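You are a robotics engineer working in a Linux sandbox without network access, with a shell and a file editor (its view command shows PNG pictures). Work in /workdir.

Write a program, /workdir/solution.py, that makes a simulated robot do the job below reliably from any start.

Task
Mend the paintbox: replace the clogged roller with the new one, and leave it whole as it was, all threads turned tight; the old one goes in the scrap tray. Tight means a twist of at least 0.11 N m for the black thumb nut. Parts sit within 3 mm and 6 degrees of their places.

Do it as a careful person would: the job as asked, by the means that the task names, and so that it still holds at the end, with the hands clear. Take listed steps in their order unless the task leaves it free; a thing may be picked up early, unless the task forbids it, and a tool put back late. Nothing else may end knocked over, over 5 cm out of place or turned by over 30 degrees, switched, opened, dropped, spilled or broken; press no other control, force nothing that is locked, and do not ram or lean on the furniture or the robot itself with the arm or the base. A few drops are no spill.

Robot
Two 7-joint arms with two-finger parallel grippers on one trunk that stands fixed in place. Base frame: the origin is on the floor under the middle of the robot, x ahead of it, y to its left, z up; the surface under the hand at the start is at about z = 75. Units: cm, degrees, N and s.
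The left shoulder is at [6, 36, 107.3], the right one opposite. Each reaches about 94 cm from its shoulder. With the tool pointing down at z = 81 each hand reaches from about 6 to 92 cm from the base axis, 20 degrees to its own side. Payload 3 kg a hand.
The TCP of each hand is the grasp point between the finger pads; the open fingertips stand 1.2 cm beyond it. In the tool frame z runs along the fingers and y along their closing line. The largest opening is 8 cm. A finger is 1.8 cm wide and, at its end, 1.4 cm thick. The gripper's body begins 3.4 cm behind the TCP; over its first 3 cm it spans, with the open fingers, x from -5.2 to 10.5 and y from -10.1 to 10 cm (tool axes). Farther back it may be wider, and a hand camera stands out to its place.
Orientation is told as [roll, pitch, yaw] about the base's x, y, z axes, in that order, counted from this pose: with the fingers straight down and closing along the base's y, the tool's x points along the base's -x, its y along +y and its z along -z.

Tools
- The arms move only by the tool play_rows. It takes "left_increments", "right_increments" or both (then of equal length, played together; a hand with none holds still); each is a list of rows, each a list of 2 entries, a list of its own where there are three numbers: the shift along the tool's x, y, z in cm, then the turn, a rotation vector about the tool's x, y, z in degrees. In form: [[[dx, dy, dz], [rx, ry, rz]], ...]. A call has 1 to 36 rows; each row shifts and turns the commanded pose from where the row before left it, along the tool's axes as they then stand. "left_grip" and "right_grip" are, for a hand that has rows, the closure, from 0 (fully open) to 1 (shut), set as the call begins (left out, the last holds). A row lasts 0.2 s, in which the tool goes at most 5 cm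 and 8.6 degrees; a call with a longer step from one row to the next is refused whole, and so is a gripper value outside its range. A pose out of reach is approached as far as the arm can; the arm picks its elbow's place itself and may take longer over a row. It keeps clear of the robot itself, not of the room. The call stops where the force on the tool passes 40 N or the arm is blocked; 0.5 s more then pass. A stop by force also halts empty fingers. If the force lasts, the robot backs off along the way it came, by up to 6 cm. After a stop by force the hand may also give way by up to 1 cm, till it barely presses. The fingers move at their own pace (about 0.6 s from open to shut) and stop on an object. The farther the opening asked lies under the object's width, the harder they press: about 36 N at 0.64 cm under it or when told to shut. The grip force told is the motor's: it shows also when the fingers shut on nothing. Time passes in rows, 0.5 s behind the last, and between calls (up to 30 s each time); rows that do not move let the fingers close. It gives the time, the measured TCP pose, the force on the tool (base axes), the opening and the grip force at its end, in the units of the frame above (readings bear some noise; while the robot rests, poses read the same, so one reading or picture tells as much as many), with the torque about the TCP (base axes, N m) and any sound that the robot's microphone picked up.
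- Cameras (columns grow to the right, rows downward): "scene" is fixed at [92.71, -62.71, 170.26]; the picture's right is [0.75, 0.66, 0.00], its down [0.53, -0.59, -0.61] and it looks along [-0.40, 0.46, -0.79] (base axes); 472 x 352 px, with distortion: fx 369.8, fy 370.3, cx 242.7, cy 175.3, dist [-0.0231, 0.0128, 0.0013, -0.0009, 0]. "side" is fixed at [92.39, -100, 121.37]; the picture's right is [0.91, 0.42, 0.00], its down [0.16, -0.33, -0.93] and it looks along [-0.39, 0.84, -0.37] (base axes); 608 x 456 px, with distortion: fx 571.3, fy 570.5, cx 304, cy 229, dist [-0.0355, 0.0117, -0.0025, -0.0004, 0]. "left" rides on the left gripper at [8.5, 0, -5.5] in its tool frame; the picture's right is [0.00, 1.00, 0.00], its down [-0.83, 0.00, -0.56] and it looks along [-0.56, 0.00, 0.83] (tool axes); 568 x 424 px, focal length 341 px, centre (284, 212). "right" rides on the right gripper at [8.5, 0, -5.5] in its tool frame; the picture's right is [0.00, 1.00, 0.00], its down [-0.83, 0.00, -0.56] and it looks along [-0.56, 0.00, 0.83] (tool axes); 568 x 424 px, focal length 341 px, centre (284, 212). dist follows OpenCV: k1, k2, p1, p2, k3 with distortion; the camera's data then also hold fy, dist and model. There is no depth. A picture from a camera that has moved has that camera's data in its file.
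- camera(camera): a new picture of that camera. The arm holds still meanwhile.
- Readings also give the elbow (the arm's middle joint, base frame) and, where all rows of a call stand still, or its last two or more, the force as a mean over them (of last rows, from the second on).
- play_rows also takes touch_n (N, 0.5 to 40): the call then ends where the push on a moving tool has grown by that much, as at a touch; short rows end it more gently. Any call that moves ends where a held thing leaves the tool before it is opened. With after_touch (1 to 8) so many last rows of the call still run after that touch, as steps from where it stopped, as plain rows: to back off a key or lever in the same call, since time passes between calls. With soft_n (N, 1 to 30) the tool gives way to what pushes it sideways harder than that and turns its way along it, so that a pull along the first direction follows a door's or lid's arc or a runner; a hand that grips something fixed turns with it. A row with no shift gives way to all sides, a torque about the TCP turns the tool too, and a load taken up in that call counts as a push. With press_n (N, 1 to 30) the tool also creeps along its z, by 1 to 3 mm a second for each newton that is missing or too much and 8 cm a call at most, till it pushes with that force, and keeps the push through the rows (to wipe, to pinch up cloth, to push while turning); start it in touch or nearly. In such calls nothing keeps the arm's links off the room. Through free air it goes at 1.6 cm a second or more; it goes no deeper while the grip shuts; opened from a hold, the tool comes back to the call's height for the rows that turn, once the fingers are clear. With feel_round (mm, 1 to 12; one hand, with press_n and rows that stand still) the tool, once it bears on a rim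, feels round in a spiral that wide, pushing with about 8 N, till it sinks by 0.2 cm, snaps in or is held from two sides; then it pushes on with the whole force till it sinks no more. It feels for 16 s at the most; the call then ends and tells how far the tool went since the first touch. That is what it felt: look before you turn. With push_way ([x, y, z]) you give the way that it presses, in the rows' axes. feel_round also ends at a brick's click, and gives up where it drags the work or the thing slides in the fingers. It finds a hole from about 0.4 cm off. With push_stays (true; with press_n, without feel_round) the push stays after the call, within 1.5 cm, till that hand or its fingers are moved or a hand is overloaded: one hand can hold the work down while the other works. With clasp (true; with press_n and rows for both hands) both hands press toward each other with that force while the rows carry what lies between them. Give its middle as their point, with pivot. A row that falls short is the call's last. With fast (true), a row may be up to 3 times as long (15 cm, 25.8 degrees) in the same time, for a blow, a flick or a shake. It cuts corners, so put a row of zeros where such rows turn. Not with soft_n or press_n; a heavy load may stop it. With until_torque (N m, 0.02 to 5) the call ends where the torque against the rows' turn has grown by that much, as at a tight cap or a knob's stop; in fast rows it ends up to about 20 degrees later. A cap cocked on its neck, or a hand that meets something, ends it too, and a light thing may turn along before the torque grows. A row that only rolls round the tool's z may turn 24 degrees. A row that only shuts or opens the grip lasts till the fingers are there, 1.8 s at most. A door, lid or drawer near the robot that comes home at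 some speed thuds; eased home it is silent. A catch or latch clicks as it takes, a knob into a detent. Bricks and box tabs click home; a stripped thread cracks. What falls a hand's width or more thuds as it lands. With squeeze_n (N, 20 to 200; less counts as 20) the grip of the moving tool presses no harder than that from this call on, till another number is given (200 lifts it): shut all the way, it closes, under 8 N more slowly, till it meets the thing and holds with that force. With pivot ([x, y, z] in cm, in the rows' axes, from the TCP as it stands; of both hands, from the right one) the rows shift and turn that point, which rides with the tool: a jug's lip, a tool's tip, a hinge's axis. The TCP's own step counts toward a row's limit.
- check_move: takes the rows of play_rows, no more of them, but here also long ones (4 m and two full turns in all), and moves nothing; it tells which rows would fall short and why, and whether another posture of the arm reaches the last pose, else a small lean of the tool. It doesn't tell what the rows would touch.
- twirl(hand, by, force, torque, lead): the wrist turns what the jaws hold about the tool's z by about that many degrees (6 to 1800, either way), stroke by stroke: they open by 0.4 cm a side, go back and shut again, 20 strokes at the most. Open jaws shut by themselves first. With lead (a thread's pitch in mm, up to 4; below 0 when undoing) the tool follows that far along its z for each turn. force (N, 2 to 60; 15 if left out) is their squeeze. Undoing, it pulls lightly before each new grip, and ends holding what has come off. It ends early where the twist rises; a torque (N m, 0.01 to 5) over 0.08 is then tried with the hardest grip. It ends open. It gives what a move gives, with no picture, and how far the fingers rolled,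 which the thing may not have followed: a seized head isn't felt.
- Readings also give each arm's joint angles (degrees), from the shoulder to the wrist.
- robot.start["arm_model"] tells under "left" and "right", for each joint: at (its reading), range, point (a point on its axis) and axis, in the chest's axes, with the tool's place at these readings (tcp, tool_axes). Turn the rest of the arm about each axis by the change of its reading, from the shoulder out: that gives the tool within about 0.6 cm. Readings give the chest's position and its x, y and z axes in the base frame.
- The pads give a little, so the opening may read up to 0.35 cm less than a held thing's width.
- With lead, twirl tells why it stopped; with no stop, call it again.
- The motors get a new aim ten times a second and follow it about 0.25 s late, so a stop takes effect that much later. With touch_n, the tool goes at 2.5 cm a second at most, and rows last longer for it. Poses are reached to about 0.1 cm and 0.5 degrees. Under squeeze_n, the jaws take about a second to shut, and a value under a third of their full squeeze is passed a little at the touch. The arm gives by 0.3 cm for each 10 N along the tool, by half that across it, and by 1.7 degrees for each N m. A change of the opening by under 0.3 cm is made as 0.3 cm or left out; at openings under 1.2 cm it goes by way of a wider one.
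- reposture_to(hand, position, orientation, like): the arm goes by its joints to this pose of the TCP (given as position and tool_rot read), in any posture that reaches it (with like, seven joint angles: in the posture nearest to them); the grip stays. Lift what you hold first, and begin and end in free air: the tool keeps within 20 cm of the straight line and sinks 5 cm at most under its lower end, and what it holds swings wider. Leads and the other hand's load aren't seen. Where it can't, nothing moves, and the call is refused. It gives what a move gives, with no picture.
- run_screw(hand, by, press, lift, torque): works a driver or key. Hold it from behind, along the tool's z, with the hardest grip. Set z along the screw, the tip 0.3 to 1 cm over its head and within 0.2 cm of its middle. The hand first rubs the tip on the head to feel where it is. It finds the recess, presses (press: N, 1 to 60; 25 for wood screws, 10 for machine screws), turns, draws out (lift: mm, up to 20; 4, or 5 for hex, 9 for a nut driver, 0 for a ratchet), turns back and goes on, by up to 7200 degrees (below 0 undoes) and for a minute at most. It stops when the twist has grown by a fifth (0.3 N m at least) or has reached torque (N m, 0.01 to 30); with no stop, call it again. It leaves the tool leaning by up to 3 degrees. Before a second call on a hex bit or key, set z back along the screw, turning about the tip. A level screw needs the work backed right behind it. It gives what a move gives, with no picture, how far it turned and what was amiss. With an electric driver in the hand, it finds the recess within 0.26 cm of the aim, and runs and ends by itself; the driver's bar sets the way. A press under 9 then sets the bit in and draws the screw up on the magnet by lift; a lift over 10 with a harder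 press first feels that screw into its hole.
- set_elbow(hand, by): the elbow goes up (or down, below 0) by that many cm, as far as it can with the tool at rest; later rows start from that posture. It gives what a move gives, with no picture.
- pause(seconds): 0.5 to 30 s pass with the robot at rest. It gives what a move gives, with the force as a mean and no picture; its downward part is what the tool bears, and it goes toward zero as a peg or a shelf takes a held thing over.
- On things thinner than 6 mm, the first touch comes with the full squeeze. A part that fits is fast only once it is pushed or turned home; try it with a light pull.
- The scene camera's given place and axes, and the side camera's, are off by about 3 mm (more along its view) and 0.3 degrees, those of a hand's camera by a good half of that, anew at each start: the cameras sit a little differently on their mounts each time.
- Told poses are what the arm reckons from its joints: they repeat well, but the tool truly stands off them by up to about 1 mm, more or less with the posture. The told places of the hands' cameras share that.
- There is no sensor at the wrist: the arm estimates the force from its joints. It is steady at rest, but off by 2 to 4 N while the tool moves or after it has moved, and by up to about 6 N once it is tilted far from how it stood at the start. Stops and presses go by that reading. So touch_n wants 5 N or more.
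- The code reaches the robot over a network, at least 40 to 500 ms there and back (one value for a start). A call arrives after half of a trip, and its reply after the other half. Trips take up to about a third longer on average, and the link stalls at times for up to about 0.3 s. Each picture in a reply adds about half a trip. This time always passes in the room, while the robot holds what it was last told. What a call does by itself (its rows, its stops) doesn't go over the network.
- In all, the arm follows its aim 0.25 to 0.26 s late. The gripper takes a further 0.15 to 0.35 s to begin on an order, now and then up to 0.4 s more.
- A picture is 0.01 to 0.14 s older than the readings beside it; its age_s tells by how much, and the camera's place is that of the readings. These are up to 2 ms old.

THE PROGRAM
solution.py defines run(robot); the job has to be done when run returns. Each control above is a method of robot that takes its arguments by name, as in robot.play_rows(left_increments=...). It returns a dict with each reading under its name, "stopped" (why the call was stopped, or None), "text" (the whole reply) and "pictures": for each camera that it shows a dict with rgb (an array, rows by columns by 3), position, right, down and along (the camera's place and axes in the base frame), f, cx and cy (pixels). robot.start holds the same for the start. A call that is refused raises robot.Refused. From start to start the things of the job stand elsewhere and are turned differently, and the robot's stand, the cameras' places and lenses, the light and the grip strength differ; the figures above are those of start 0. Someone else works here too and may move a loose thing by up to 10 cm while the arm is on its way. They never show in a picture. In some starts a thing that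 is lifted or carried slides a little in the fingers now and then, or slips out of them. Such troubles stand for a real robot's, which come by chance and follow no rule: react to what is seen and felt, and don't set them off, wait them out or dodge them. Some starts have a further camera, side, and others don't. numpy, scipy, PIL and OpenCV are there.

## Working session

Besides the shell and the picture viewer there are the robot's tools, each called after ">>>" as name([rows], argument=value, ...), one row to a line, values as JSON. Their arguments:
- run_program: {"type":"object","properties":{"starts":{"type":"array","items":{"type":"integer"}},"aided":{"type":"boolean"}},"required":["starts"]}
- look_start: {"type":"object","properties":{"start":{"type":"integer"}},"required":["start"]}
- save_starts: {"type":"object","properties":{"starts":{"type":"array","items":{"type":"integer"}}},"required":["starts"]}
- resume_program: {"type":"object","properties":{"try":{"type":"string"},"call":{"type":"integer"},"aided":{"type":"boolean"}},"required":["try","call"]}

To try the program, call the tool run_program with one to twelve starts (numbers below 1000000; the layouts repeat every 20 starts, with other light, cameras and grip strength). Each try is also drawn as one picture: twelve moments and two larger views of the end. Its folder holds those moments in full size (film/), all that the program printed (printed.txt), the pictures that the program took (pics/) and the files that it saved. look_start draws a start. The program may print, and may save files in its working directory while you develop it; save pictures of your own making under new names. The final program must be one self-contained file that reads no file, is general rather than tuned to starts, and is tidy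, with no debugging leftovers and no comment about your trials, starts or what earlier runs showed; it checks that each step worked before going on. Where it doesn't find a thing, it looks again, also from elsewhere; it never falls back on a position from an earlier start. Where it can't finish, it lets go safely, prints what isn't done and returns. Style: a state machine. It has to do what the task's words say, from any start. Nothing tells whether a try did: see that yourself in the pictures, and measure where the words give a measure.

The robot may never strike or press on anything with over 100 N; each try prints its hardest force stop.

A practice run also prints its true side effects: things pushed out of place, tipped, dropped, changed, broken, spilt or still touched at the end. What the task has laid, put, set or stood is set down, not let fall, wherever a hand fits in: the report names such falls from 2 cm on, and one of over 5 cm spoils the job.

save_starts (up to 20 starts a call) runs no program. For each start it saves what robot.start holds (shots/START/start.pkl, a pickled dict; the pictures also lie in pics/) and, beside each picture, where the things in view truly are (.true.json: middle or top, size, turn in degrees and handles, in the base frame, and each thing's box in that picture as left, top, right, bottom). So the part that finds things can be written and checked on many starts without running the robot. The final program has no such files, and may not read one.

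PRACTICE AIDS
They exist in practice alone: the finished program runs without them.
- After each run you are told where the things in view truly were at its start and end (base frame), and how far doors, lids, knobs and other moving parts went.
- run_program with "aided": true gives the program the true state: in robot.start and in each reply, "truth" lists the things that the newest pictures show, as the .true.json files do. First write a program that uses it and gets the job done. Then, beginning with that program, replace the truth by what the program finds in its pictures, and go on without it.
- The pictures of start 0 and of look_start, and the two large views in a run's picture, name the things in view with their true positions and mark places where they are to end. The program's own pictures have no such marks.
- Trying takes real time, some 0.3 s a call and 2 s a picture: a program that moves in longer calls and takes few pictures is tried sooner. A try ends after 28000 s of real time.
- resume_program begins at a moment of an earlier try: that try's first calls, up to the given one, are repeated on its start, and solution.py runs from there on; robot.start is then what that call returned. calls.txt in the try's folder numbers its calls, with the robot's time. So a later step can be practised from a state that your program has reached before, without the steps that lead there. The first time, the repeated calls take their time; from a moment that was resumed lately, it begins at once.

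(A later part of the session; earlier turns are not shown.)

>>> run_program(starts=[0,28], aided=true)

```text
start 0: the program ran to its end; ended at 429 s after 263 calls; force stops 0; side effects: old roller is still touched; picture: runs/014_start0/film.png
truly, at the start (base frame, cm): paintbox middle [48.9, 2.5, 77.8], turned 44.0 degrees; new roller middle [56.2, -17.4, 77.7], turned 81.0 degrees; roller cover middle [48.9, 2.5, 80.0], turned 44.0 degrees; black thumb nut middle [45.2, -1.1, 80.2], turned 44.0 degrees; black thumb nut middle [52.6, 6.2, 80.2], turned 44.0 degrees; clogged roller middle [48.9, 2.5, 78.4], turned 44.0 degrees; scrap tin top [39.8, 23.2, 75.4], turned -59.0 degrees; rivet press lever middle [72.8, 33.4, 103.9], turned to -0.0 degrees (shut 0.0, open 55.0); rivet press ram middle [69.0, 30.0, 89.5], slid to -0.0 (shut 0.0, open 2.6); hot stamp lever middle [71.9, 57.6, 105.0], turned to -0.0 degrees (shut 0.0, open 55.0); hot stamp ram middle [70.0, 53.5, 87.2], slid to -0.0 (shut 0.0, open 2.6); nylon mallet middle [64.3, 41.3, 77.0], turned -1.0 degrees; hot stamp press middle [67.2, 53.5, 86.2], turned 90.0 degrees; roller rest middle [56.2, -17.4, 76.4], turned 81.0 degrees; crooked brown whisker middle [60.9, 20.9, 75.6], turned 144.0 degrees; brown whisker middle [58.8, 20.4, 75.6], turned -62.0 degrees
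truly, at the end (base frame, cm): paintbox middle [48.9, 2.4, 77.8], turned 45.0 degrees; new roller middle [56.2, -17.4, 77.7], turned 81.0 degrees; roller cover middle [37.4, 2.4, 76.0], turned 45.0 degrees; black thumb nut middle [34.9, 9.9, 75.7], turned 8.0 degrees; black thumb nut middle [34.9, -7.7, 75.7], turned 9.0 degrees; clogged roller middle [40.0, 23.4, 80.5], turned 33.0 degrees; scrap tin top [39.8, 23.2, 75.4], turned -59.0 degrees; scrap tray middle [39.8, 23.2, 76.4], turned -59.0 degrees; brown whisker middle [58.8, 20.4, 75.6], turned -62.0 degrees; brown cat holder middle [59.4, 18.0, 75.3], turned 96.0 degrees; brown nose middle [60.1, 18.1, 75.5], turned 96.0 degrees; brown whisker middle [59.4, 15.5, 75.6], turned 74.0 degrees; crooked brown whisker middle [60.9, 20.9, 75.6], turned 144.0 degrees; brown whisker middle [61.3, 15.7, 75.6], turned -62.0 degrees; nylon mallet middle [64.3, 41.3, 77.0], turned -1.0 degrees; rivet press ram middle [69.0, 30.0, 89.5], slid to -0.0 (shut 0.0, open 2.6)
truly, parts that move: rivet press lever turns from 0 (shut) to 55 (open) degrees: -0 at the start, -0 to -0 on the way, -0 at the end; rivet press ram slides from 0 (shut) to 26 (open) mm: -0 at the start, -0 to -0 on the way, -0 at the end; hot stamp lever turns from 0 (shut) to 55 (open) degrees: -0 at the start, -0 to -0 on the way, -0 at the end; hot stamp ram slides from 0 (shut) to 26 (open) mm: -0 at the start, -0 to -0 on the way, -0 at the end
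oom 3.0 joints [46.0, 7.0, -16.0, 93.0, 12.0, 97.0, 29.0] stroke 0 cpu 23
369 APPROACH cover left
    v44 sight paintbox [48.93, 2.52, 74.99] yaw 44.8 s0.90 c0.81 v1.00 m0.81  T[48.9, 2.4, 77.8] 45.0/0
    v45 gauge [48.935, 2.513, 74.962] yaw 44.79 tilt [-0.14, 0.27] moved [0.001, -0.007, -0.03] sup [0.85, 0.72] whole 0.85 T[48.9, 2.4, 77.8] 45.0/0
    at part err [0.04, -0.04, 0.06] [0.1, 0.0, -0.2] F [-0.9, 0.8, 0.1] open 4.63
380 GRASP cover left
381 LIFT cover left
    v46 in hand cover [48.92, 2.56, 82.55] yaw 44.7 s0.88 c0.92 v0.60 m0.83 grip [-0.032, -0.015, 1.978] [-0.3, -0.1, -0.1] T[48.9, 2.4, 83.6] 45.0/0
385 CARRY cover left
    v47 in hand cover [37.6, 2.47, 77.36] yaw 45.4 s0.89 c0.87 v0.59 m0.81 grip [-0.029, -0.012, 1.972] [-0.3, -0.1, -0.1] T[37.5, 2.4, 78.4] 45.0/0
389 SET_DOWN cover left
    over err [-0.04, -0.01, 1.93] [0.4, 0.2, -0.3] F [-1.7, -0.2, -1.7] open 3.38
    down err [-0.04, -0.01, -0.01] [0.4, 0.1, -0.3] F [-1.1, 1.3, 0.8] open 3.38
394 RELEASE cover left
    v48 sight cover [37.48, 2.47, 75.0] yaw 44.8 s0.96 c0.89 v1.00 m0.90  T[37.4, 2.4, 76.0] 45.0/0
398 CHOOSE cover left
402 PLAN clogged roller left
    plan left room 4.3 joints [46.0, 7.0, -16.0, 93.0, 12.0, 97.0, 29.0] stroke 0 cpu 25
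404 APPROACH clogged roller left
    v50 sight paintbox [48.95, 2.54, 75.01] yaw 44.8 s0.85 c0.55 v0.96 m0.63  T[48.9, 2.4, 77.8] 45.0/0
    v51 gauge [48.934, 2.527, 74.99] yaw 44.82 tilt [0.03, 0.18] moved [-0.012, -0.01, -0.023] sup [0.9, 0.82] whole 0.80 T[48.9, 2.4, 77.8] 45.0/0
    at part err [-0.01, -0.0, -0.01] [0.1, 0.0, -0.1] F [-0.8, 0.4, 0.1] open 3.98
417 GRASP clogged roller left
418 LIFT clogged roller left
    v52 in hand clogged roller [49.11, 2.32, 83.89] yaw 44.9 s0.74 c0.87 v0.74 m0.69 grip [-0.328, -0.007, 0.655] [-0.0, 3.3, -0.1] T[48.8, 2.4, 84.2] 45.0/0
423 CARRY clogged roller left
    v53 in hand clogged roller [39.73, 23.67, 83.63] yaw 31.9 s0.52 c0.80 v0.79 m0.46 grip [0.045, -0.014, 0.843] [-0.0, 13.0, -0.1] T[39.7, 23.5, 84.1] 32.0/3
    v53 sight scrap tray [40.04, 23.43, 75.05] yaw 33.3 s0.58 c0.98 v0.88 m0.57  T[39.8, 23.2, 76.4] -59.0/0
    v54 in hand clogged roller [40.21, 23.23, 79.67] yaw 32.9 s0.38 c0.83 v0.82 m0.35 grip [-0.101, -0.016, 1.279] [0.0, 21.6, 0.0] T[40.0, 23.4, 80.5] 33.0/13
Trouble in state carry: the clogged roller doesn't sit right in the fingers
429 RECOVER clogged roller left
429 GIVE_UP clogged roller left
Not finished: the clogged roller isn't done; the new roller isn't done

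start 28: the program ran to its end; ended at 973 s after 667 calls; force stops 0; side effects: none; picture: runs/014_start28/film.png
truly, at the start (base frame, cm): paintbox middle [63.9, -11.5, 77.8], turned 109.0 degrees; new roller middle [67.4, -26.1, 77.7], turned 85.0 degrees; roller cover middle [63.9, -11.5, 80.0], turned 109.0 degrees; black thumb nut middle [65.5, -16.4, 80.2], turned 109.0 degrees; black thumb nut middle [62.2, -6.5, 80.2], turned 109.0 degrees; clogged roller middle [63.9, -11.5, 78.4], turned 109.0 degrees; scrap tin top [48.9, 10.7, 75.4], turned -129.0 degrees; leaflet middle [51.7, -54.5, 88.3], turned -83.0 degrees; scrap tray middle [48.9, 10.7, 76.4], turned -129.0 degrees; roller rest middle [67.4, -26.1, 76.4], turned 85.0 degrees; brown whisker middle [68.8, 10.5, 75.6], turned -62.0 degrees
truly, at the end (base frame, cm): paintbox middle [63.9, -11.5, 77.8], turned 108.0 degrees; new roller middle [63.8, -11.5, 78.4], turned 108.0 degrees; roller cover middle [63.9, -11.5, 80.0], turned 108.0 degrees; black thumb nut middle [65.5, -16.5, 80.2], turned 178.0 degrees; black thumb nut middle [62.3, -6.6, 80.2], turned 84.0 degrees; clogged roller middle [49.2, 10.6, 77.0], turned 6.0 degrees; scrap tin top [48.9, 10.7, 75.4], turned -129.0 degrees; leaflet middle [51.7, -54.5, 88.3], turned -83.0 degrees
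truly, parts that move: rivet press lever turns from 0 (shut) to 55 (open) degrees: -0 at the start, -0 to -0 on the way, -0 at the end; rivet press ram slides from 0 (shut) to 26 (open) mm: -0 at the start, -0 to -0 on the way, -0 at the end; hot stamp lever turns from 0 (shut) to 55 (open) degrees: -0 at the start, -0 to -0 on the way, -0 at the end
moved [-0.01, 0.0, 0.0] 0.0 tool-stud [0.03, -0.02, 0.75]
    turned 175 height 0.084 twist 0.05
     shut T-0.02 G29 Fz0.0 rolled T-0.07 G29 Fz-0.3 opened T0.02 G0 Fz-0.3
    v126 height second nut [62.16, -6.6, 80.22] yaw 78.5 s0.76 c0.98 v1.00 m0.75  T[62.2, -6.6, 80.2] 86.0/0
    box moved [-0.02, -0.03, 0.0] -0.0 tool-stud [-0.03, -0.06, 0.7]
    turned 210 height 0.049 twist -0.09
     shut T-0.05 G29 Fz-0.2 rolled T-0.13 G29 Fz0.6 opened T-0.07 G0 Fz0.6
    v127 height second nut [62.2, -6.58, 80.23] yaw 78.5 s0.86 c0.99 v1.00 m0.86  T[62.3, -6.6, 80.2] 86.0/0
    box moved [0.02, -0.01, 0.0] -0.0 tool-stud [-0.01, -0.02, 0.77]
    turned 245 height 0.064 twist -0.06
     shut T0.13 G29 Fz0.3 rolled T-0.06 G29 Fz1.0 opened T-0.15 G0 Fz0.9
    v128 height second nut [62.17, -6.61, 80.18] yaw 78.5 s0.81 c0.98 v1.00 m0.81  T[62.3, -6.6, 80.2] 86.0/0
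    box moved [0.03, 0.01, 0.0] -0.1 tool-stud [-0.07, -0.07, 0.7]
    turned 280 height 0.007 twist 0.09
     shut T0.01 G30 Fz-1.5 rolled T0.06 G29 Fz0.2 opened T-0.05 G0 Fz0.0
    v129 height second nut [62.17, -6.57, 80.19] yaw 78.5 s0.78 c0.94 v1.00 m0.76  T[62.3, -6.6, 80.2] 86.0/0
    box moved [0.0, -0.01, 0.0] 0.0 tool-stud [-0.07, -0.02, 0.8]
    turned 315 height 0.025 twist 0.11
     shut T0.01 G29 Fz0.1 rolled T0.13 G30 Fz3.1 opened T0.02 G0 Fz2.9
    v130 height second nut [62.21, -6.54, 80.26] yaw 78.5 s0.84 c0.99 v0.99 m0.84  T[62.3, -6.6, 80.2] 86.0/0
    box moved [-0.03, -0.01, 0.0] 0.0 tool-stud [0.01, 0.01, 0.75]
    turned 350 height 0.090 twist 0.11
     shut T-0.01 G29 Fz2.0 rolled T-0.04 G29 Fz1.4 opened T-0.02 G0 Fz1.4
    v131 height second nut [62.25, -6.54, 80.26] yaw 78.5 s0.80 c0.97 v1.00 m0.79  T[62.3, -6.6, 80.2] 84.0/0
    box moved [0.02, 0.02, 0.0] -0.0 tool-stud [0.02, -0.01, 0.73]
    turned 385 height 0.091 twist -0.02
     shut T-0.05 G29 Fz0.6 rolled T-0.09 G29 Fz3.4 opened T-0.09 G0 Fz1.7
    v132 height second nut [62.2, -6.54, 80.24] yaw 78.5 s0.72 c0.95 v0.99 m0.70  T[62.3, -6.6, 80.2] 84.0/0
    box moved [0.01, -0.02, 0.0] 0.0 tool-stud [-0.03, 0.02, 0.69]
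    turned 420 height 0.072 twist 0.00
957 RELEASE second nut right
    v133 sight paintbox [63.85, -11.43, 75.05] yaw 108.4 s0.84 c0.77 v0.91 m0.74  T[63.9, -11.5, 77.8] 108.0/0
    v133 seated second nut [62.23, -6.54, 80.26] yaw 78.2 s0.86 c0.93 v1.00 m0.83 off [-0.06, 0.04, -0.08] [-0.6, -0.3, -0.0] T[62.3, -6.6, 80.2] 84.0/0
960 CHOOSE second nut right
969 FINISH second nut right
The paintbox is mended.
```

```bash
cd /workdir; cut -c1-210 runs/014_start28/printed.txt | grep -v "box moved" | grep -v " height [a-z]" | head -150
```

```text
0 SURVEY  left
    v1 survey paintbox [63.86, -11.15, 75.0] yaw 108.8 s0.88 c0.52 v1.00 m0.63  T[63.9, -11.5, 77.8] 109.0/0
    v1 survey roller rest [67.29, -25.55, 75.0] yaw 78.0 s0.74 c0.93 v0.25 m0.30  
    v1 survey scrap tray [48.8, 11.07, 75.0] yaw -38.5 s0.84 c1.00 v1.00 m0.84  
    v1 survey leaflet [41.0, 1.96, 75.0] yaw 0.4 s0.39 c0.33 v0.78 m0.23  T[51.7, -54.5, 88.3] -83.0/0
    v1 survey press [78.79, 20.33, 75.0] yaw -0.0 s0.98 c0.63 v1.00 m0.78  T[79.0, 20.0, 89.5] None/None
    v2 survey paintbox [63.54, -11.41, 75.0] yaw 108.7 s0.86 c0.85 v1.00 m0.79  T[63.9, -11.5, 77.8] 109.0/0
    v2 survey roller rest [67.08, -26.0, 75.0] yaw 84.7 s0.76 c0.81 v1.00 m0.68  
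    v2 survey scrap tray [48.54, 10.95, 75.0] yaw -38.4 s0.90 c1.00 v1.00 m0.90  
    v2 survey leaflet [41.8, -55.65, 75.0] yaw 6.8 s0.90 c0.81 v0.47 m0.63  
    v2 survey press [78.48, 19.4, 75.0] yaw 0.0 s0.96 c0.89 v0.87 m0.90  
25 CHOOSE  left
39 PLAN second nut left
    plan left room 6.2 joints [46.0, 7.0, -16.0, 93.0, 12.0, 97.0, 29.0] stroke 270 cpu 15
40 CALIBRATE second nut left
    v4 sight paintbox [63.6, -11.23, 74.95] yaw 108.7 s0.94 c0.83 v0.97 m0.85  T[63.9, -11.5, 77.8] 109.0/0
    v5 sight paintbox [63.99, -11.27, 74.94] yaw 108.7 s0.91 c0.86 v0.92 m0.85  T[63.9, -11.5, 77.8] 109.0/0
    v6 sight paintbox [63.9, -11.59, 74.96] yaw 108.7 s0.93 c0.76 v0.97 m0.81  T[63.9, -11.5, 77.8] 109.0/0
    v7 sight paintbox [63.56, -11.51, 74.93] yaw 108.7 s0.92 c0.84 v0.91 m0.84  T[63.9, -11.5, 77.8] 109.0/0
    mount [-0.02, -0.23, -0.1] [0.01, 0.22, 0.04] box [63.76, -11.39, 75.0] [[-0.02, -0.03, 0.01], [0.01, -0.0, 0.01], [0.01, 0.0, 0.02], [-0.0, 0.03, -0.01]] T[63.9, -11.5, 77.8] 109.0/0
57 PLAN second nut left
    plan left room 6.7 joints [46.0, 7.0, -16.0, 93.0, 12.0, 97.0, 29.0] stroke 270 cpu 17
61 APPROACH second nut left
    v8 sight paintbox [63.78, -11.4, 75.01] yaw 108.8 s0.91 c0.81 v0.88 m0.82  T[63.9, -11.5, 77.8] 109.0/0
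    v9 gauge [63.759, -11.395, 74.99] yaw 108.69 tilt [0.2, 0.1] moved [-0.022, 0.001, -0.021] sup [0.89, 0.89] whole 0.88 T[63.9, -11.5, 77.8] 109.0/0
    at part err [-0.01, 0.0, -0.01] [-0.1, -0.2, 0.1] F [-1.6, 0.1, -0.8] open 2.74
75 UNSCREW second nut left
    turned 0 height 0.013
    turned 25 height 0.016
    turned 295 height 0.089
    turned 565 height 0.191
    turned 835 height 0.259
    turned 1105 height 0.327
    turned 1375 height 0.410
    turned 1645 height 0.453
    turned 1915 height 0.536
    turned 2185 height 0.587
    turned 2455 height 0.611
    turned 2725 height 0.587
184 LIFT second nut left
    v22 in hand second nut [62.07, -6.51, 83.78] yaw -161.3 s0.76 c0.98 v0.72 m0.76 grip [-0.0, -0.003, 0.764] [0.0, 0.0, -0.0] T[62.2, -6.5, 83.8] -7.0/0
187 CARRY second nut left
    v23 in hand second nut [47.48, -5.0, 77.72] yaw -89.7 s0.76 c0.81 v0.72 m0.68 grip [-0.0, -0.007, 0.764] [0.0, 0.0, 0.0] T[47.6, -5.1, 77.7] 65.0/1
191 SET_DOWN second nut left
    over err [-0.03, -0.0, 1.65] [-0.1, -0.1, -0.3] F [-0.5, 0.0, -0.9] open 2.13
    down err [0.02, -0.06, -0.03] [-0.1, -0.2, -0.3] F [1.1, 1.3, 2.3] open 2.13
195 RELEASE second nut left
    v24 sight second nut [47.48, -5.02, 75.7] yaw -90.0 s0.88 c0.38 v1.00 m0.54  T[47.6, -5.1, 75.7] 64.0/0
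198 CHOOSE second nut left
204 PLAN first nut left
    plan left room 2.5 joints [46.0, 7.0, -16.0, 93.0, 12.0, 97.0, 29.0] stroke 270 cpu 20
205 APPROACH first nut left
    v26 sight paintbox [63.72, -11.42, 75.01] yaw 108.8 s0.95 c0.83 v0.86 m0.86  T[63.9, -11.5, 77.8] 109.0/0
    v27 gauge [63.708, -11.405, 75.014] yaw 108.93 tilt [0.15, -0.18] moved [-0.01, 0.012, 0.008] sup [0.94, 0.88] whole 0.86 T[63.9, -11.5, 77.8] 109.0/0
    at part err [0.01, -0.03, 0.05] [-0.3, 0.1, -0.4] F [1.3, 0.6, -0.2] open 2.74
218 UNSCREW first nut left
    turned 0 height 0.043
    turned 25 height 0.066
    turned 295 height 0.157
    turned 565 height 0.196
    turned 835 height 0.246
    turned 1105 height 0.340
    turned 1375 height 0.435
    turned 1645 height 0.482
    turned 1915 height 0.544
    turned 2185 height 0.609
    turned 2455 height 0.644
    turned 2725 height 0.604
328 LIFT first nut left
    v40 in hand first nut [65.36, -16.39, 83.78] yaw 168.6 s0.72 c0.99 v0.72 m0.72 grip [-0.0, -0.006, 0.753] [0.0, 0.0, 0.0] T[65.5, -16.5, 83.8] -4.0/0
331 CARRY first nut left
    v41 in hand first nut [60.01, 5.06, 77.66] yaw -45.1 s0.81 c0.35 v0.71 m0.48 grip [-0.0, -0.008, 0.746] [0.1, 0.0, 0.0] T[60.1, 4.9, 77.7] 142.0/0
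336 SET_DOWN first nut left
    over err [0.01, -0.02, 1.69] [-0.1, 0.1, -0.2] F [-0.3, 1.1, 2.6] open 2.13
    down err [0.05, -0.09, 0.04] [-0.1, -0.0, -0.2] F [-0.7, 0.6, 3.7] open 2.13
341 RELEASE first nut left
    v42 sight first nut [60.05, 4.91, 75.7] yaw -45.0 s0.84 c0.27 v1.00 m0.43  T[60.2, 4.8, 75.7] 143.0/0
344 CHOOSE first nut left
348 PLAN cover left
    plan left room 6.6 joints [46.0, 7.0, -16.0, 93.0, 12.0, 97.0, 29.0] stroke 0 cpu 22
350 APPROACH cover left
    v44 sight paintbox [63.74, -11.44, 75.0] yaw 108.7 s0.90 c0.81 v1.00 m0.81  T[63.9, -11.5, 77.8] 108.0/0
    v45 gauge [63.74, -11.43, 74.995] yaw 108.66 tilt [0.21, -0.04] moved [-0.004, 0.013, -0.005] sup [0.85, 0.81] whole 0.91 T[63.9, -11.5, 77.8] 108.0/0
    at part err [-0.07, 0.0, 0.01] [0.2, -0.1, 0.0] F [1.1, 0.5, 0.8] open 4.64
363 GRASP cover left
365 LIFT cover left
    v46 in hand cover [63.71, -11.41, 82.56] yaw 108.8 s0.94 c0.99 v0.64 m0.93 grip [0.014, -0.004, 1.961] [0.2, 0.3, -0.0] T[63.9, -11.5, 83.6] 109.0/0
368 CARRY cover left
    v47 in hand cover [47.5, -12.41, 77.23] yaw -134.9 s0.92 c0.86 v0.64 m0.85 grip [0.017, -0.009, 1.961] [0.2, 0.4, -0.0] T[47.6, -12.5, 78.3] -135.0/0
373 SET_DOWN cover left
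    over err [0.04, -0.1, 2.11] [0.2, 0.1, -0.2] F [-1.6, -0.9, 1.2] open 3.36
    down err [0.06, -0.05, -0.02] [0.2, 0.1, -0.2] F [-2.4, 1.0, 3.1] open 3.36
378 RELEASE cover left
    v48 sight cover [47.58, -12.57, 75.0] yaw -135.1 s0.97 c0.90 v1.00 m0.91  T[47.7, -12.6, 76.0] -135.0/0
381 CHOOSE cover left
388 PLAN clogged roller left
    plan left room 5.4 joints [46.0, 7.0, -16.0, 93.0, 12.0, 97.0, 29.0] stroke 0 cpu 23
389 APPROACH clogged roller left
    v50 sight paintbox [63.71, -11.42, 75.0] yaw 108.6 s0.77 c0.58 v0.96 m0.59  T[63.9, -11.5, 77.8] 108.0/0
    v51 gauge [63.713, -11.433, 74.981] yaw 108.68 tilt [0.24, 0.12] moved [0.003, -0.015, -0.018] sup [0.81, 0.89] whole 0.87 T[63.9, -11.5, 77.8] 108.0/0
    at part err [0.04, -0.04, -0.0] [-0.3, 0.1, 0.3] F [-0.7, 1.3, 1.0] open 3.97
400 GRASP clogged roller left
402 LIFT clogged roller left
    v52 in hand clogged roller [63.85, -11.34, 84.07] yaw 109.0 s0.85 c0.86 v0.73 m0.79 grip [-0.103, -0.003, 0.422] [-0.0, -0.2, 0.1] T[63.9, -11.5, 84.2] 109.0/0
406 CARRY clogged roller left
    v53 in hand clogged roller [48.59, 10.98, 84.09] yaw 6.4 s0.88 c0.84 v0.73 m0.80 grip [-0.108, -0.005, 0.427] [-0.0, -0.2, 0.2] T[48.7, 11.0, 84.2] 6.0/1
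    v53 sight scrap tray [48.81, 10.46, 75.04] yaw -38.6 s0.74 c0.99 v0.85 m0.73  T[48.9, 10.7, 76.4] -129.0/0
    v54 in hand clogged roller [48.84, 10.47, 80.02] yaw 6.3 s0.86 c0.84 v0.73 m0.79 grip [-0.123, -0.004, 0.433] [-0.0, -0.3, 0.3] T[49.0, 10.6, 80.1] 6.0/1
    v54 sight scrap tray [48.94, 10.57, 75.0] yaw -39.1 s0.68 c0.99 v0.78 m0.67  T[48.9, 10.7, 76.4] -129.0/0
412 SET_DOWN clogged roller left
    over err [0.01, 0.01, 2.72] [0.1, -0.2, -0.1] F [-2.2, -1.0, -0.7] open 3.12
    down err [0.07, -0.06, -0.11] [0.2, -0.1, -0.1] F [-0.1, 1.9, 1.1] open 3.12
418 RELEASE clogged roller left
    v55 sight clogged roller [49.1, 10.7, 77.0] yaw 5.7 s0.90 c0.87 v1.00 m0.84  T[49.2, 10.6, 77.0] 6.0/4
422 CHOOSE clogged roller left
427 PLAN new roller left
    plan right room 2.7 joints [46.0, 7.0, -16.0, 93.0, 12.0, 97.0, 29.0] stroke 0 cpu 26
435 CALIBRATE new roller right
    v57 sight paintbox [63.98, -11.45, 75.05] yaw 108.5 s0.87 c0.47 v1.00 m0.60  T[63.9, -11.5, 77.8] 108.0/0
    v58 sight paintbox [63.85, -11.61, 75.0] yaw 108.7 s0.88 c0.59 v0.95 m0.67  T[63.9, -11.5, 77.8] 108.0/0
    v59 sight paintbox [63.67, -11.46, 74.98] yaw 108.9 s0.94 c0.52 v1.00 m0.68  T[63.9, -11.5, 77.8] 108.0/0
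    v60 sight paintbox [63.74, -11.28, 75.0] yaw 108.7 s0.80 c0.41 v0.95 m0.52  T[63.9, -11.5, 77.8] 108.0/0
    mount [-0.1, 0.02, 0.04] [0.13, -0.2, -0.02] box [63.8, -11.46, 75.0] [[0.03, -0.03, 0.04], [0.01, 0.0, -0.01], [0.02, 0.02, -0.03], [-0.03, 0.04, -0.0]] T[63.9, -11.5, 77.8] 108.0/0
452 PLAN new roller right
    plan right room 2.7 joints [46.0, 7.0, -16.0, 93.0, 12.0, 97.0, 29.0] stroke 0 cpu 27
455 APPROACH new roller right
    v61 sight new roller [67.39, -25.98, 77.7] yaw 86.8 s0.77 c0.82 v1.00 m0.70  T[67.4, -26.1, 77.7] 85.0/0
    v62 sight new roller [67.4, -26.03, 77.7] yaw 84.6 s0.72 c0.73 v1.00 m0.62  T[67.4, -26.1, 77.7] 85.0/0
    at part err [-0.03, 0.01, -0.03] [-0.2, -0.2, 0.4] F [0.3, -1.2, 2.1] open 4.01
466 GRASP new roller right
468 LIFT new roller right
    v63 in hand new roller [67.49, -25.99, 84.03] yaw 84.8 s0.82 c0.80 v0.78 m0.74 grip [-0.14, -0.002, 0.442] [0.0, -0.2, -0.2] T[67.4, -26.0, 84.1] 85.0/0
471 CARRY new roller right
    v64 in hand new roller [63.64, -11.52, 84.16] yaw -161.1 s0.87 c0.86 v0.78 m0.81 grip [-0.048, 0.004, 0.385] [-0.0, 0.1, -0.4] T[63.7, -11.6, 84.2] -161.0/1
    v64 sight paintbox [63.81, -11.48, 75.02] yaw 108.7 s0.84 c0.43 v0.88 m0.55  T[63.9, -11.5, 77.8] 108.0/0
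    v65 in hand new roller [63.84, -11.49, 81.37] yaw 109.3 s0.83 c0.81 v0.78 m0.74 grip [-0.077, 0.006, 0.412] [-0.0, 0.1, -0.4] T[63.8, -11.6, 81.4] 109.0/0
    v65 gauge [63.798, -11.474, 74.975] yaw 108.85 tilt [0.07, -0.03] moved [-0.017, 0.003, -0.044] sup [0.7, 0.86] whole 0.86 T[63.9, -11.5, 77.8] 108.0/0
481 SET_DOWN new roller right
    over err [0.01, 0.01, 2.65] [0.3, 0.0, -0.4] F [1.4, -1.2, 0.2] open 3.14
    down err [0.06, 0.05, 0.0] [0.2, -0.1, -0.4] F [1.1, -0.1, 1.7] open 3.14
487 RELEASE new roller right
    v66 sight paintbox [63.77, -11.45, 74.98] yaw 108.8 s0.87 c0.63 v0.95 m0.70  T[63.9, -11.5, 77.8] 108.0/0
    v66 seated new roller [63.71, -11.46, 78.48] yaw 109.3 s0.83 c0.84 v1.00 m0.75 off [0.01, 0.06, 0.1] [-1.2, -0.0, 0.4] T[63.8, -11.5, 78.4] 108.0/0
491 CHOOSE new roller right
495 PLAN cover right
    plan right room 8.0 joints [46.0, 7.0, -16.0, 93.0, 12.0, 97.0, 29.0] stroke 0 cpu 29
497 APPROACH cover right
    v68 sight cover [47.66, -12.57, 75.0] yaw -134.9 s0.96 c0.96 v1.00 m0.94  T[47.7, -12.6, 76.0] -135.0/0
    v69 sight cover [47.65, -12.58, 75.0] yaw -135.0 s0.94 c0.91 v1.00 m0.90  T[47.7, -12.6, 76.0] -135.0/0
    at part err [0.05, 0.02, 0.01] [-0.1, 0.4, 0.4] F [-1.1, 0.1, 1.6] open 4.64
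```

View /workdir/runs/014_start28/film.png

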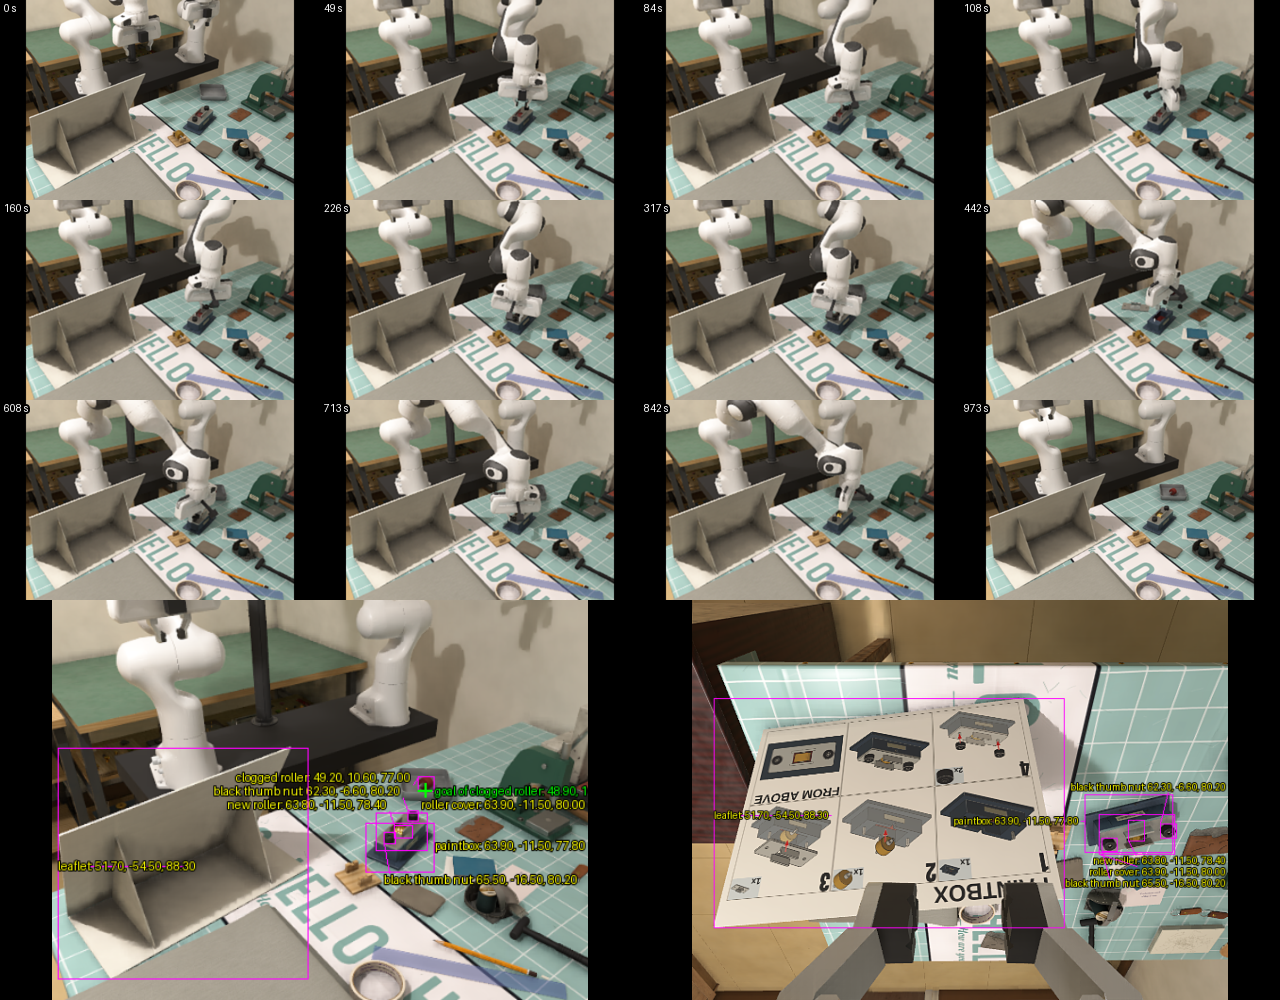

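```bash
cd /workdir; cut -c1-200 runs/014_start28/printed.txt | sed -n '/^497 APPROACH/,$p' | grep -v "box moved" | sed -E 's/ +v[0-9]+ height (first|second) nut \[[^]]*\] yaw [-0-9.]+ (s[0-9.]+).*T\[[^]]*\] (.*)/   \2 \3/' | awk '/^   s0/{printf "%s",$0; next} {print}' | head -130
```

```text
497 APPROACH cover right
    v68 sight cover [47.66, -12.57, 75.0] yaw -134.9 s0.96 c0.96 v1.00 m0.94  T[47.7, -12.6, 76.0] -135.0/0
    v69 sight cover [47.65, -12.58, 75.0] yaw -135.0 s0.94 c0.91 v1.00 m0.90  T[47.7, -12.6, 76.0] -135.0/0
    at part err [0.05, 0.02, 0.01] [-0.1, 0.4, 0.4] F [-1.1, 0.1, 1.6] open 4.64
509 GRASP cover right
511 LIFT cover right
    v70 in hand cover [47.72, -12.55, 82.54] yaw -134.9 s0.93 c0.85 v0.64 m0.86 grip [0.039, 0.009, 1.954] [0.1, 0.2, 0.3] T[47.8, -12.6, 83.6] -135.0/0
515 CARRY cover right
    v71 in hand cover [63.7, -11.45, 82.56] yaw 18.9 s0.89 c0.91 v0.64 m0.85 grip [0.046, 0.01, 1.936] [0.1, 0.4, 0.3] T[63.8, -11.5, 83.6] 19.0/1
    v71 sight paintbox [63.75, -11.45, 74.92] yaw 108.9 s0.91 c0.81 v1.00 m0.82  T[63.9, -11.5, 77.8] 108.0/0
    v72 in hand cover [63.78, -11.56, 81.21] yaw 108.4 s0.93 c0.93 v0.64 m0.89 grip [0.042, 0.013, 1.946] [0.0, 0.2, 0.3] T[63.9, -11.6, 82.3] 108.0/0
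    v72 gauge [63.749, -11.453, 74.94] yaw 108.94 tilt [0.16, -0.14] moved [-0.004, -0.002, 0.017] sup [0.29, 0.69] whole 0.61 T[63.9, -11.5, 77.8] 108.0/0
526 SET_DOWN cover right
    over err [0.01, 0.08, 1.99] [-0.3, -0.1, 0.2] F [-0.1, -0.6, 1.2] open 3.36
    down err [0.06, 0.09, 0.08] [0.1, -0.2, 0.1] F [0.7, 0.0, 3.6] open 3.36
531 RELEASE cover right
    v73 sight paintbox [63.81, -11.43, 75.05] yaw 109.0 s0.78 c0.92 v0.97 m0.75  T[63.9, -11.5, 77.8] 108.0/0
    v73 seated cover [63.84, -11.41, 79.04] yaw 109.1 s0.93 c0.93 v1.00 m0.90 off [0.02, -0.01, 0.01] [-0.7, -0.0, 0.2] T[63.9, -11.4, 80.0] 109.0/0
535 CHOOSE cover right
541 PLAN first nut right
    plan right room 3.1 joints [46.0, 7.0, -16.0, 93.0, 12.0, 97.0, 29.0] stroke 90 cpu 31
542 APPROACH first nut right
    v75 sight first nut [60.08, 4.89, 75.7] yaw 45.0 s0.89 c0.75 v1.00 m0.77  T[60.2, 4.8, 75.7] 143.0/0
    v76 sight first nut [60.06, 4.91, 75.7] yaw 45.0 s0.86 c0.75 v1.00 m0.75  T[60.2, 4.8, 75.7] 143.0/0
    at part err [0.03, 0.05, 0.05] [-0.1, -0.1, -0.1] F [-0.8, 0.5, 1.7] open 2.77
550 GRASP first nut right
559 LIFT first nut right
    v79 in hand first nut [60.13, 4.98, 83.6] yaw -0.2 s0.78 c0.98 v0.73 m0.77 grip [-0.116, -0.003, 0.837] [-0.0, -0.0, 0.0] T[60.2, 4.9, 83.7] 143.0/0
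562 CARRY first nut right
    v80 in hand first nut [65.4, -16.3, 83.77] yaw 138.5 s0.78 c0.99 v0.73 m0.78 grip [-0.116, -0.002, 0.845] [0.0, -0.0, -0.0] T[65.5, -16.4, 83.8] -79.0/0
    v80 sight paintbox [63.8, -11.44, 75.04] yaw 109.1 s0.82 c0.73 v0.73 m0.70  T[63.9, -11.5, 77.8] 108.0/0
    v81 in hand first nut [65.54, -16.41, 82.16] yaw 49.6 s0.80 c0.98 v0.73 m0.79 grip [-0.116, -0.001, 0.842] [0.0, -0.0, -0.0] T[65.6, -16.5, 82.2] -168.0/0
    v81 gauge [63.774, -11.453, 74.964] yaw 108.95 tilt [0.43, 0.2] moved [-0.024, -0.011, -0.078] sup [0.88, 0.82] whole 0.79 T[63.9, -11.5, 77.8] 108.0/0
572 SET_ON_STUD first nut right
    over err [-0.08, 0.03, 0.93] [0.1, -0.1, 0.1] F [0.6, -0.6, 2.6] open 2.13
    down err [-0.09, 0.01, -0.03] [0.1, -0.1, 0.1] F [0.5, -1.5, -0.1] open 2.13
    back err [-0.01, 0.04, 0.06] [1.0, 0.2, 135.0] F [-0.6, 1.6, 0.7] open 2.15
577 SCREW first nut right
   s0.76 -168.0/0    turned 0 height 0.664
   s0.78 -78.0/0    turned 270 height 0.567
   s0.76 13.0/0    turned 540 height 0.488
   s0.73 103.0/0    turned 810 height 0.446
   s0.81 -167.0/0    turned 1080 height 0.389
   s0.70 -77.0/0    turned 1350 height 0.299
   s0.56 13.0/0    turned 1620 height 0.254
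   s0.69 103.0/0    turned 1890 height 0.189
   s0.53 -167.0/0    turned 2160 height 0.064
661 TIGHTEN first nut right
     shut T-0.10 G29 Fz1.1 rolled T-0.06 G29 Fz1.1 opened T0.03 G0 Fz-0.9
   s0.74 178.0/0    turned 35 height 0.063 twist -0.09
     shut T-0.03 G29 Fz0.9 rolled T-0.03 G29 Fz1.9 opened T0.00 G0 Fz0.5
   s0.75 178.0/0    turned 70 height 0.064 twist -0.03
     shut T-0.04 G29 Fz1.0 rolled T-0.03 G29 Fz0.3 opened T0.03 G0 Fz0.3
   s0.75 178.0/0    turned 105 height 0.094 twist -0.06
     shut T-0.07 G29 Fz1.3 rolled T0.20 G29 Fz0.5 opened T0.09 G0 Fz0.3
   s0.70 178.0/0    turned 140 height 0.066 twist 0.11
     shut T0.06 G29 Fz-0.3 rolled T0.02 G29 Fz0.3 opened T0.04 G0 Fz0.1
   s0.69 178.0/0    turned 175 height 0.074 twist -0.02
     shut T-0.12 G29 Fz0.3 rolled T-0.17 G29 Fz-0.3 opened T-0.10 G0 Fz-0.1
   s0.72 178.0/0    turned 210 height 0.052 twist -0.07
     shut T0.01 G29 Fz0.0 rolled T0.13 G28 Fz-0.4 opened T0.03 G0 Fz-0.3
   s0.76 178.0/0    turned 245 height 0.093 twist 0.10
     shut T-0.10 G29 Fz2.9 rolled T-0.14 G29 Fz2.0 opened T-0.10 G0 Fz2.0
   s0.75 178.0/0    turned 280 height 0.023 twist -0.04
     shut T-0.10 G29 Fz0.1 rolled T0.05 G29 Fz0.4 opened T-0.10 G0 Fz-0.5
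   s0.74 178.0/0    turned 315 height 0.053 twist 0.15
     shut T-0.10 G29 Fz-0.3 rolled T0.12 G29 Fz-0.1 opened T0.01 G0 Fz-0.1
   s0.60 178.0/0    turned 350 height 0.062 twist 0.11
     shut T-0.03 G29 Fz-0.2 rolled T0.06 G29 Fz1.2 opened T0.02 G0 Fz0.0
   s0.75 177.0/0    turned 385 height 0.049 twist 0.04
     shut T-0.01 G29 Fz-0.4 rolled T-0.25 G28 Fz1.4 opened T-0.20 G0 Fz0.4
   s0.74 177.0/0    turned 420 height 0.058 twist -0.05
745 RELEASE first nut right
    v103 sight paintbox [63.82, -11.5, 75.05] yaw 108.6 s0.78 c0.78 v0.91 m0.69  T[63.8, -11.5, 77.8] 108.0/0
    v103 seated first nut [65.36, -16.41, 80.16] yaw 48.6 s0.86 c0.99 v1.00 m0.86 off [-0.08, 0.11, -0.12] [0.7, -0.9, 0.0] T[65.4, -16.5, 80.2] 177.0/0
748 CHOOSE first nut right
756 PLAN second nut right
    plan right room 6.9 joints [46.0, 7.0, -16.0, 93.0, 12.0, 97.0, 29.0] stroke 90 cpu 34
757 APPROACH second nut right
    v105 sight second nut [47.56, -5.04, 75.7] yaw 90.0 s0.90 c0.75 v1.00 m0.78  T[47.6, -5.1, 75.7] 64.0/0
    v106 sight second nut [47.56, -5.04, 75.7] yaw 90.0 s0.84 c0.79 v1.00 m0.75  T[47.6, -5.1, 75.7] 64.0/0
    at part err [0.04, 0.02, -0.01] [0.2, -0.1, 0.1] F [-0.9, -0.3, 2.1] open 2.72
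766 GRASP second nut right
774 LIFT second nut right
    v109 in hand second nut [47.66, -5.01, 83.67] yaw 45.0 s0.84 c0.98 v0.73 m0.83 grip [-0.064, 0.003, 0.82] [-0.0, 0.0, 0.0] T[47.7, -5.1, 83.7] 64.0/0
778 CARRY second nut right
    v110 in hand second nut [62.22, -6.58, 83.66] yaw -11.2 s0.82 c0.97 v0.74 m0.81 grip [-0.064, 0.007, 0.807] [-0.0, 0.0, -0.0] T[62.3, -6.6, 83.7] 8.0/2
    v110 sight paintbox [63.78, -11.49, 74.96] yaw 108.4 s0.84 c0.86 v0.90 m0.78  T[63.8, -11.5, 77.8] 108.0/0
    v111 in hand second nut [62.2, -6.56, 82.16] yaw 77.9 s0.81 c0.98 v0.74 m0.81 grip [-0.064, 0.004, 0.818] [-0.0, 0.0, 0.0] T[62.3, -6.7, 82.2] 97.0/1
    v111 gauge [63.778, -11.469, 74.967] yaw 108.41 tilt [0.45, 0.12] moved [0.001, 0.016, 0.008] sup [0.91, 0.68] whole 0.52 T[63.8, -11.5, 77.8] 108.0/0
786 SET_ON_STUD second nut right
    over err [-0.07, 0.05, 0.85] [-0.2, -0.0, -0.1] F [-0.8, 0.5, 1.5] open 2.15
    down err [-0.03, 0.05, 0.01] [-0.2, -0.1, -0.1] F [-2.0, 0.4, 1.2] open 2.15
    back err [0.02, 0.03, 0.12] [0.7, 0.2, 135.0] F [2.5, 1.9, 2.3] open 2.13
791 SCREW second nut right
   s0.82 100.0/0    turned 0 height 0.688
   s0.81 -169.0/0    turned 270 height 0.575
   s0.78 -80.0/0    turned 540 height 0.497
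   s0.82 9.0/0    turned 810 height 0.466
   s0.57 99.0/0    turned 1080 height 0.357
   s0.64 -171.0/0    turned 1350 height 0.301
   s0.75 -82.0/0    turned 1620 height 0.223
   s0.74 8.0/0    turned 1890 height 0.125
   s0.67 138.0/0    turned 2120 height 0.060
872 TIGHTEN second nut right
     shut T0.08 G29 Fz1.6 rolled T-0.08 G29 Fz-0.6 opened T-0.09 G0 Fz-0.6
   s0.85 103.0/0    turned 35 height 0.074 twist 0.01
     shut T0.13 G29 Fz0.2 rolled T-0.03 G29 Fz0.8 opened T-0.07 G0 Fz0.8
   s0.82 87.0/0    turned 70 height 0.075 twist 0.04
     shut T0.20 G29 Fz1.4 rolled T0.10 G29 Fz1.4 opened T0.14 G0 Fz0.1
   s0.76 87.0/0    turned 105 height 0.055 twist -0.04
     shut T-0.22 G29 Fz1.8 rolled T0.00 G29 Fz1.0 opened T-0.07 G0 Fz0.7
   s0.83 86.0/0    turned 140 height 0.053 twist 0.07
     shut T-0.05 G28 Fz0.4 rolled T0.10 G29 Fz0.4 opened T0.05 G0 Fz0.5
   s0.82 86.0/0    turned 175 height 0.084 twist 0.05
     shut T-0.02 G29 Fz0.0 rolled T-0.07 G29 Fz-0.3 opened T0.02 G0 Fz-0.3
   s0.76 86.0/0    turned 210 height 0.049 twist -0.09
     shut T-0.05 G29 Fz-0.2 rolled T-0.13 G29 Fz0.6 opened T-0.07 G0 Fz0.6
   s0.86 86.0/0    turned 245 height 0.064 twist -0.06
     shut T0.13 G29 Fz0.3 rolled T-0.06 G29 Fz1.0 opened T-0.15 G0 Fz0.9
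   s0.81 86.0/0    turned 280 height 0.007 twist 0.09
     shut T0.01 G30 Fz-1.5 rolled T0.06 G29 Fz0.2 opened T-0.05 G0 Fz0.0
   s0.78 86.0/0    turned 315 height 0.025 twist 0.11
     shut T0.01 G29 Fz0.1 rolled T0.13 G30 Fz3.1 opened T0.02 G0 Fz2.9
   s0.84 86.0/0    turned 350 height 0.090 twist 0.11
     shut T-0.01 G29 Fz2.0 rolled T-0.04 G29 Fz1.4 opened T-0.02 G0 Fz1.4
   s0.80 84.0/0    turned 385 height 0.091 twist -0.02
     shut T-0.05 G29 Fz0.6 rolled T-0.09 G29 Fz3.4 opened T-0.09 G0 Fz1.7
   s0.72 84.0/0    turned 420 height 0.072 twist 0.00
957 RELEASE second nut right
```

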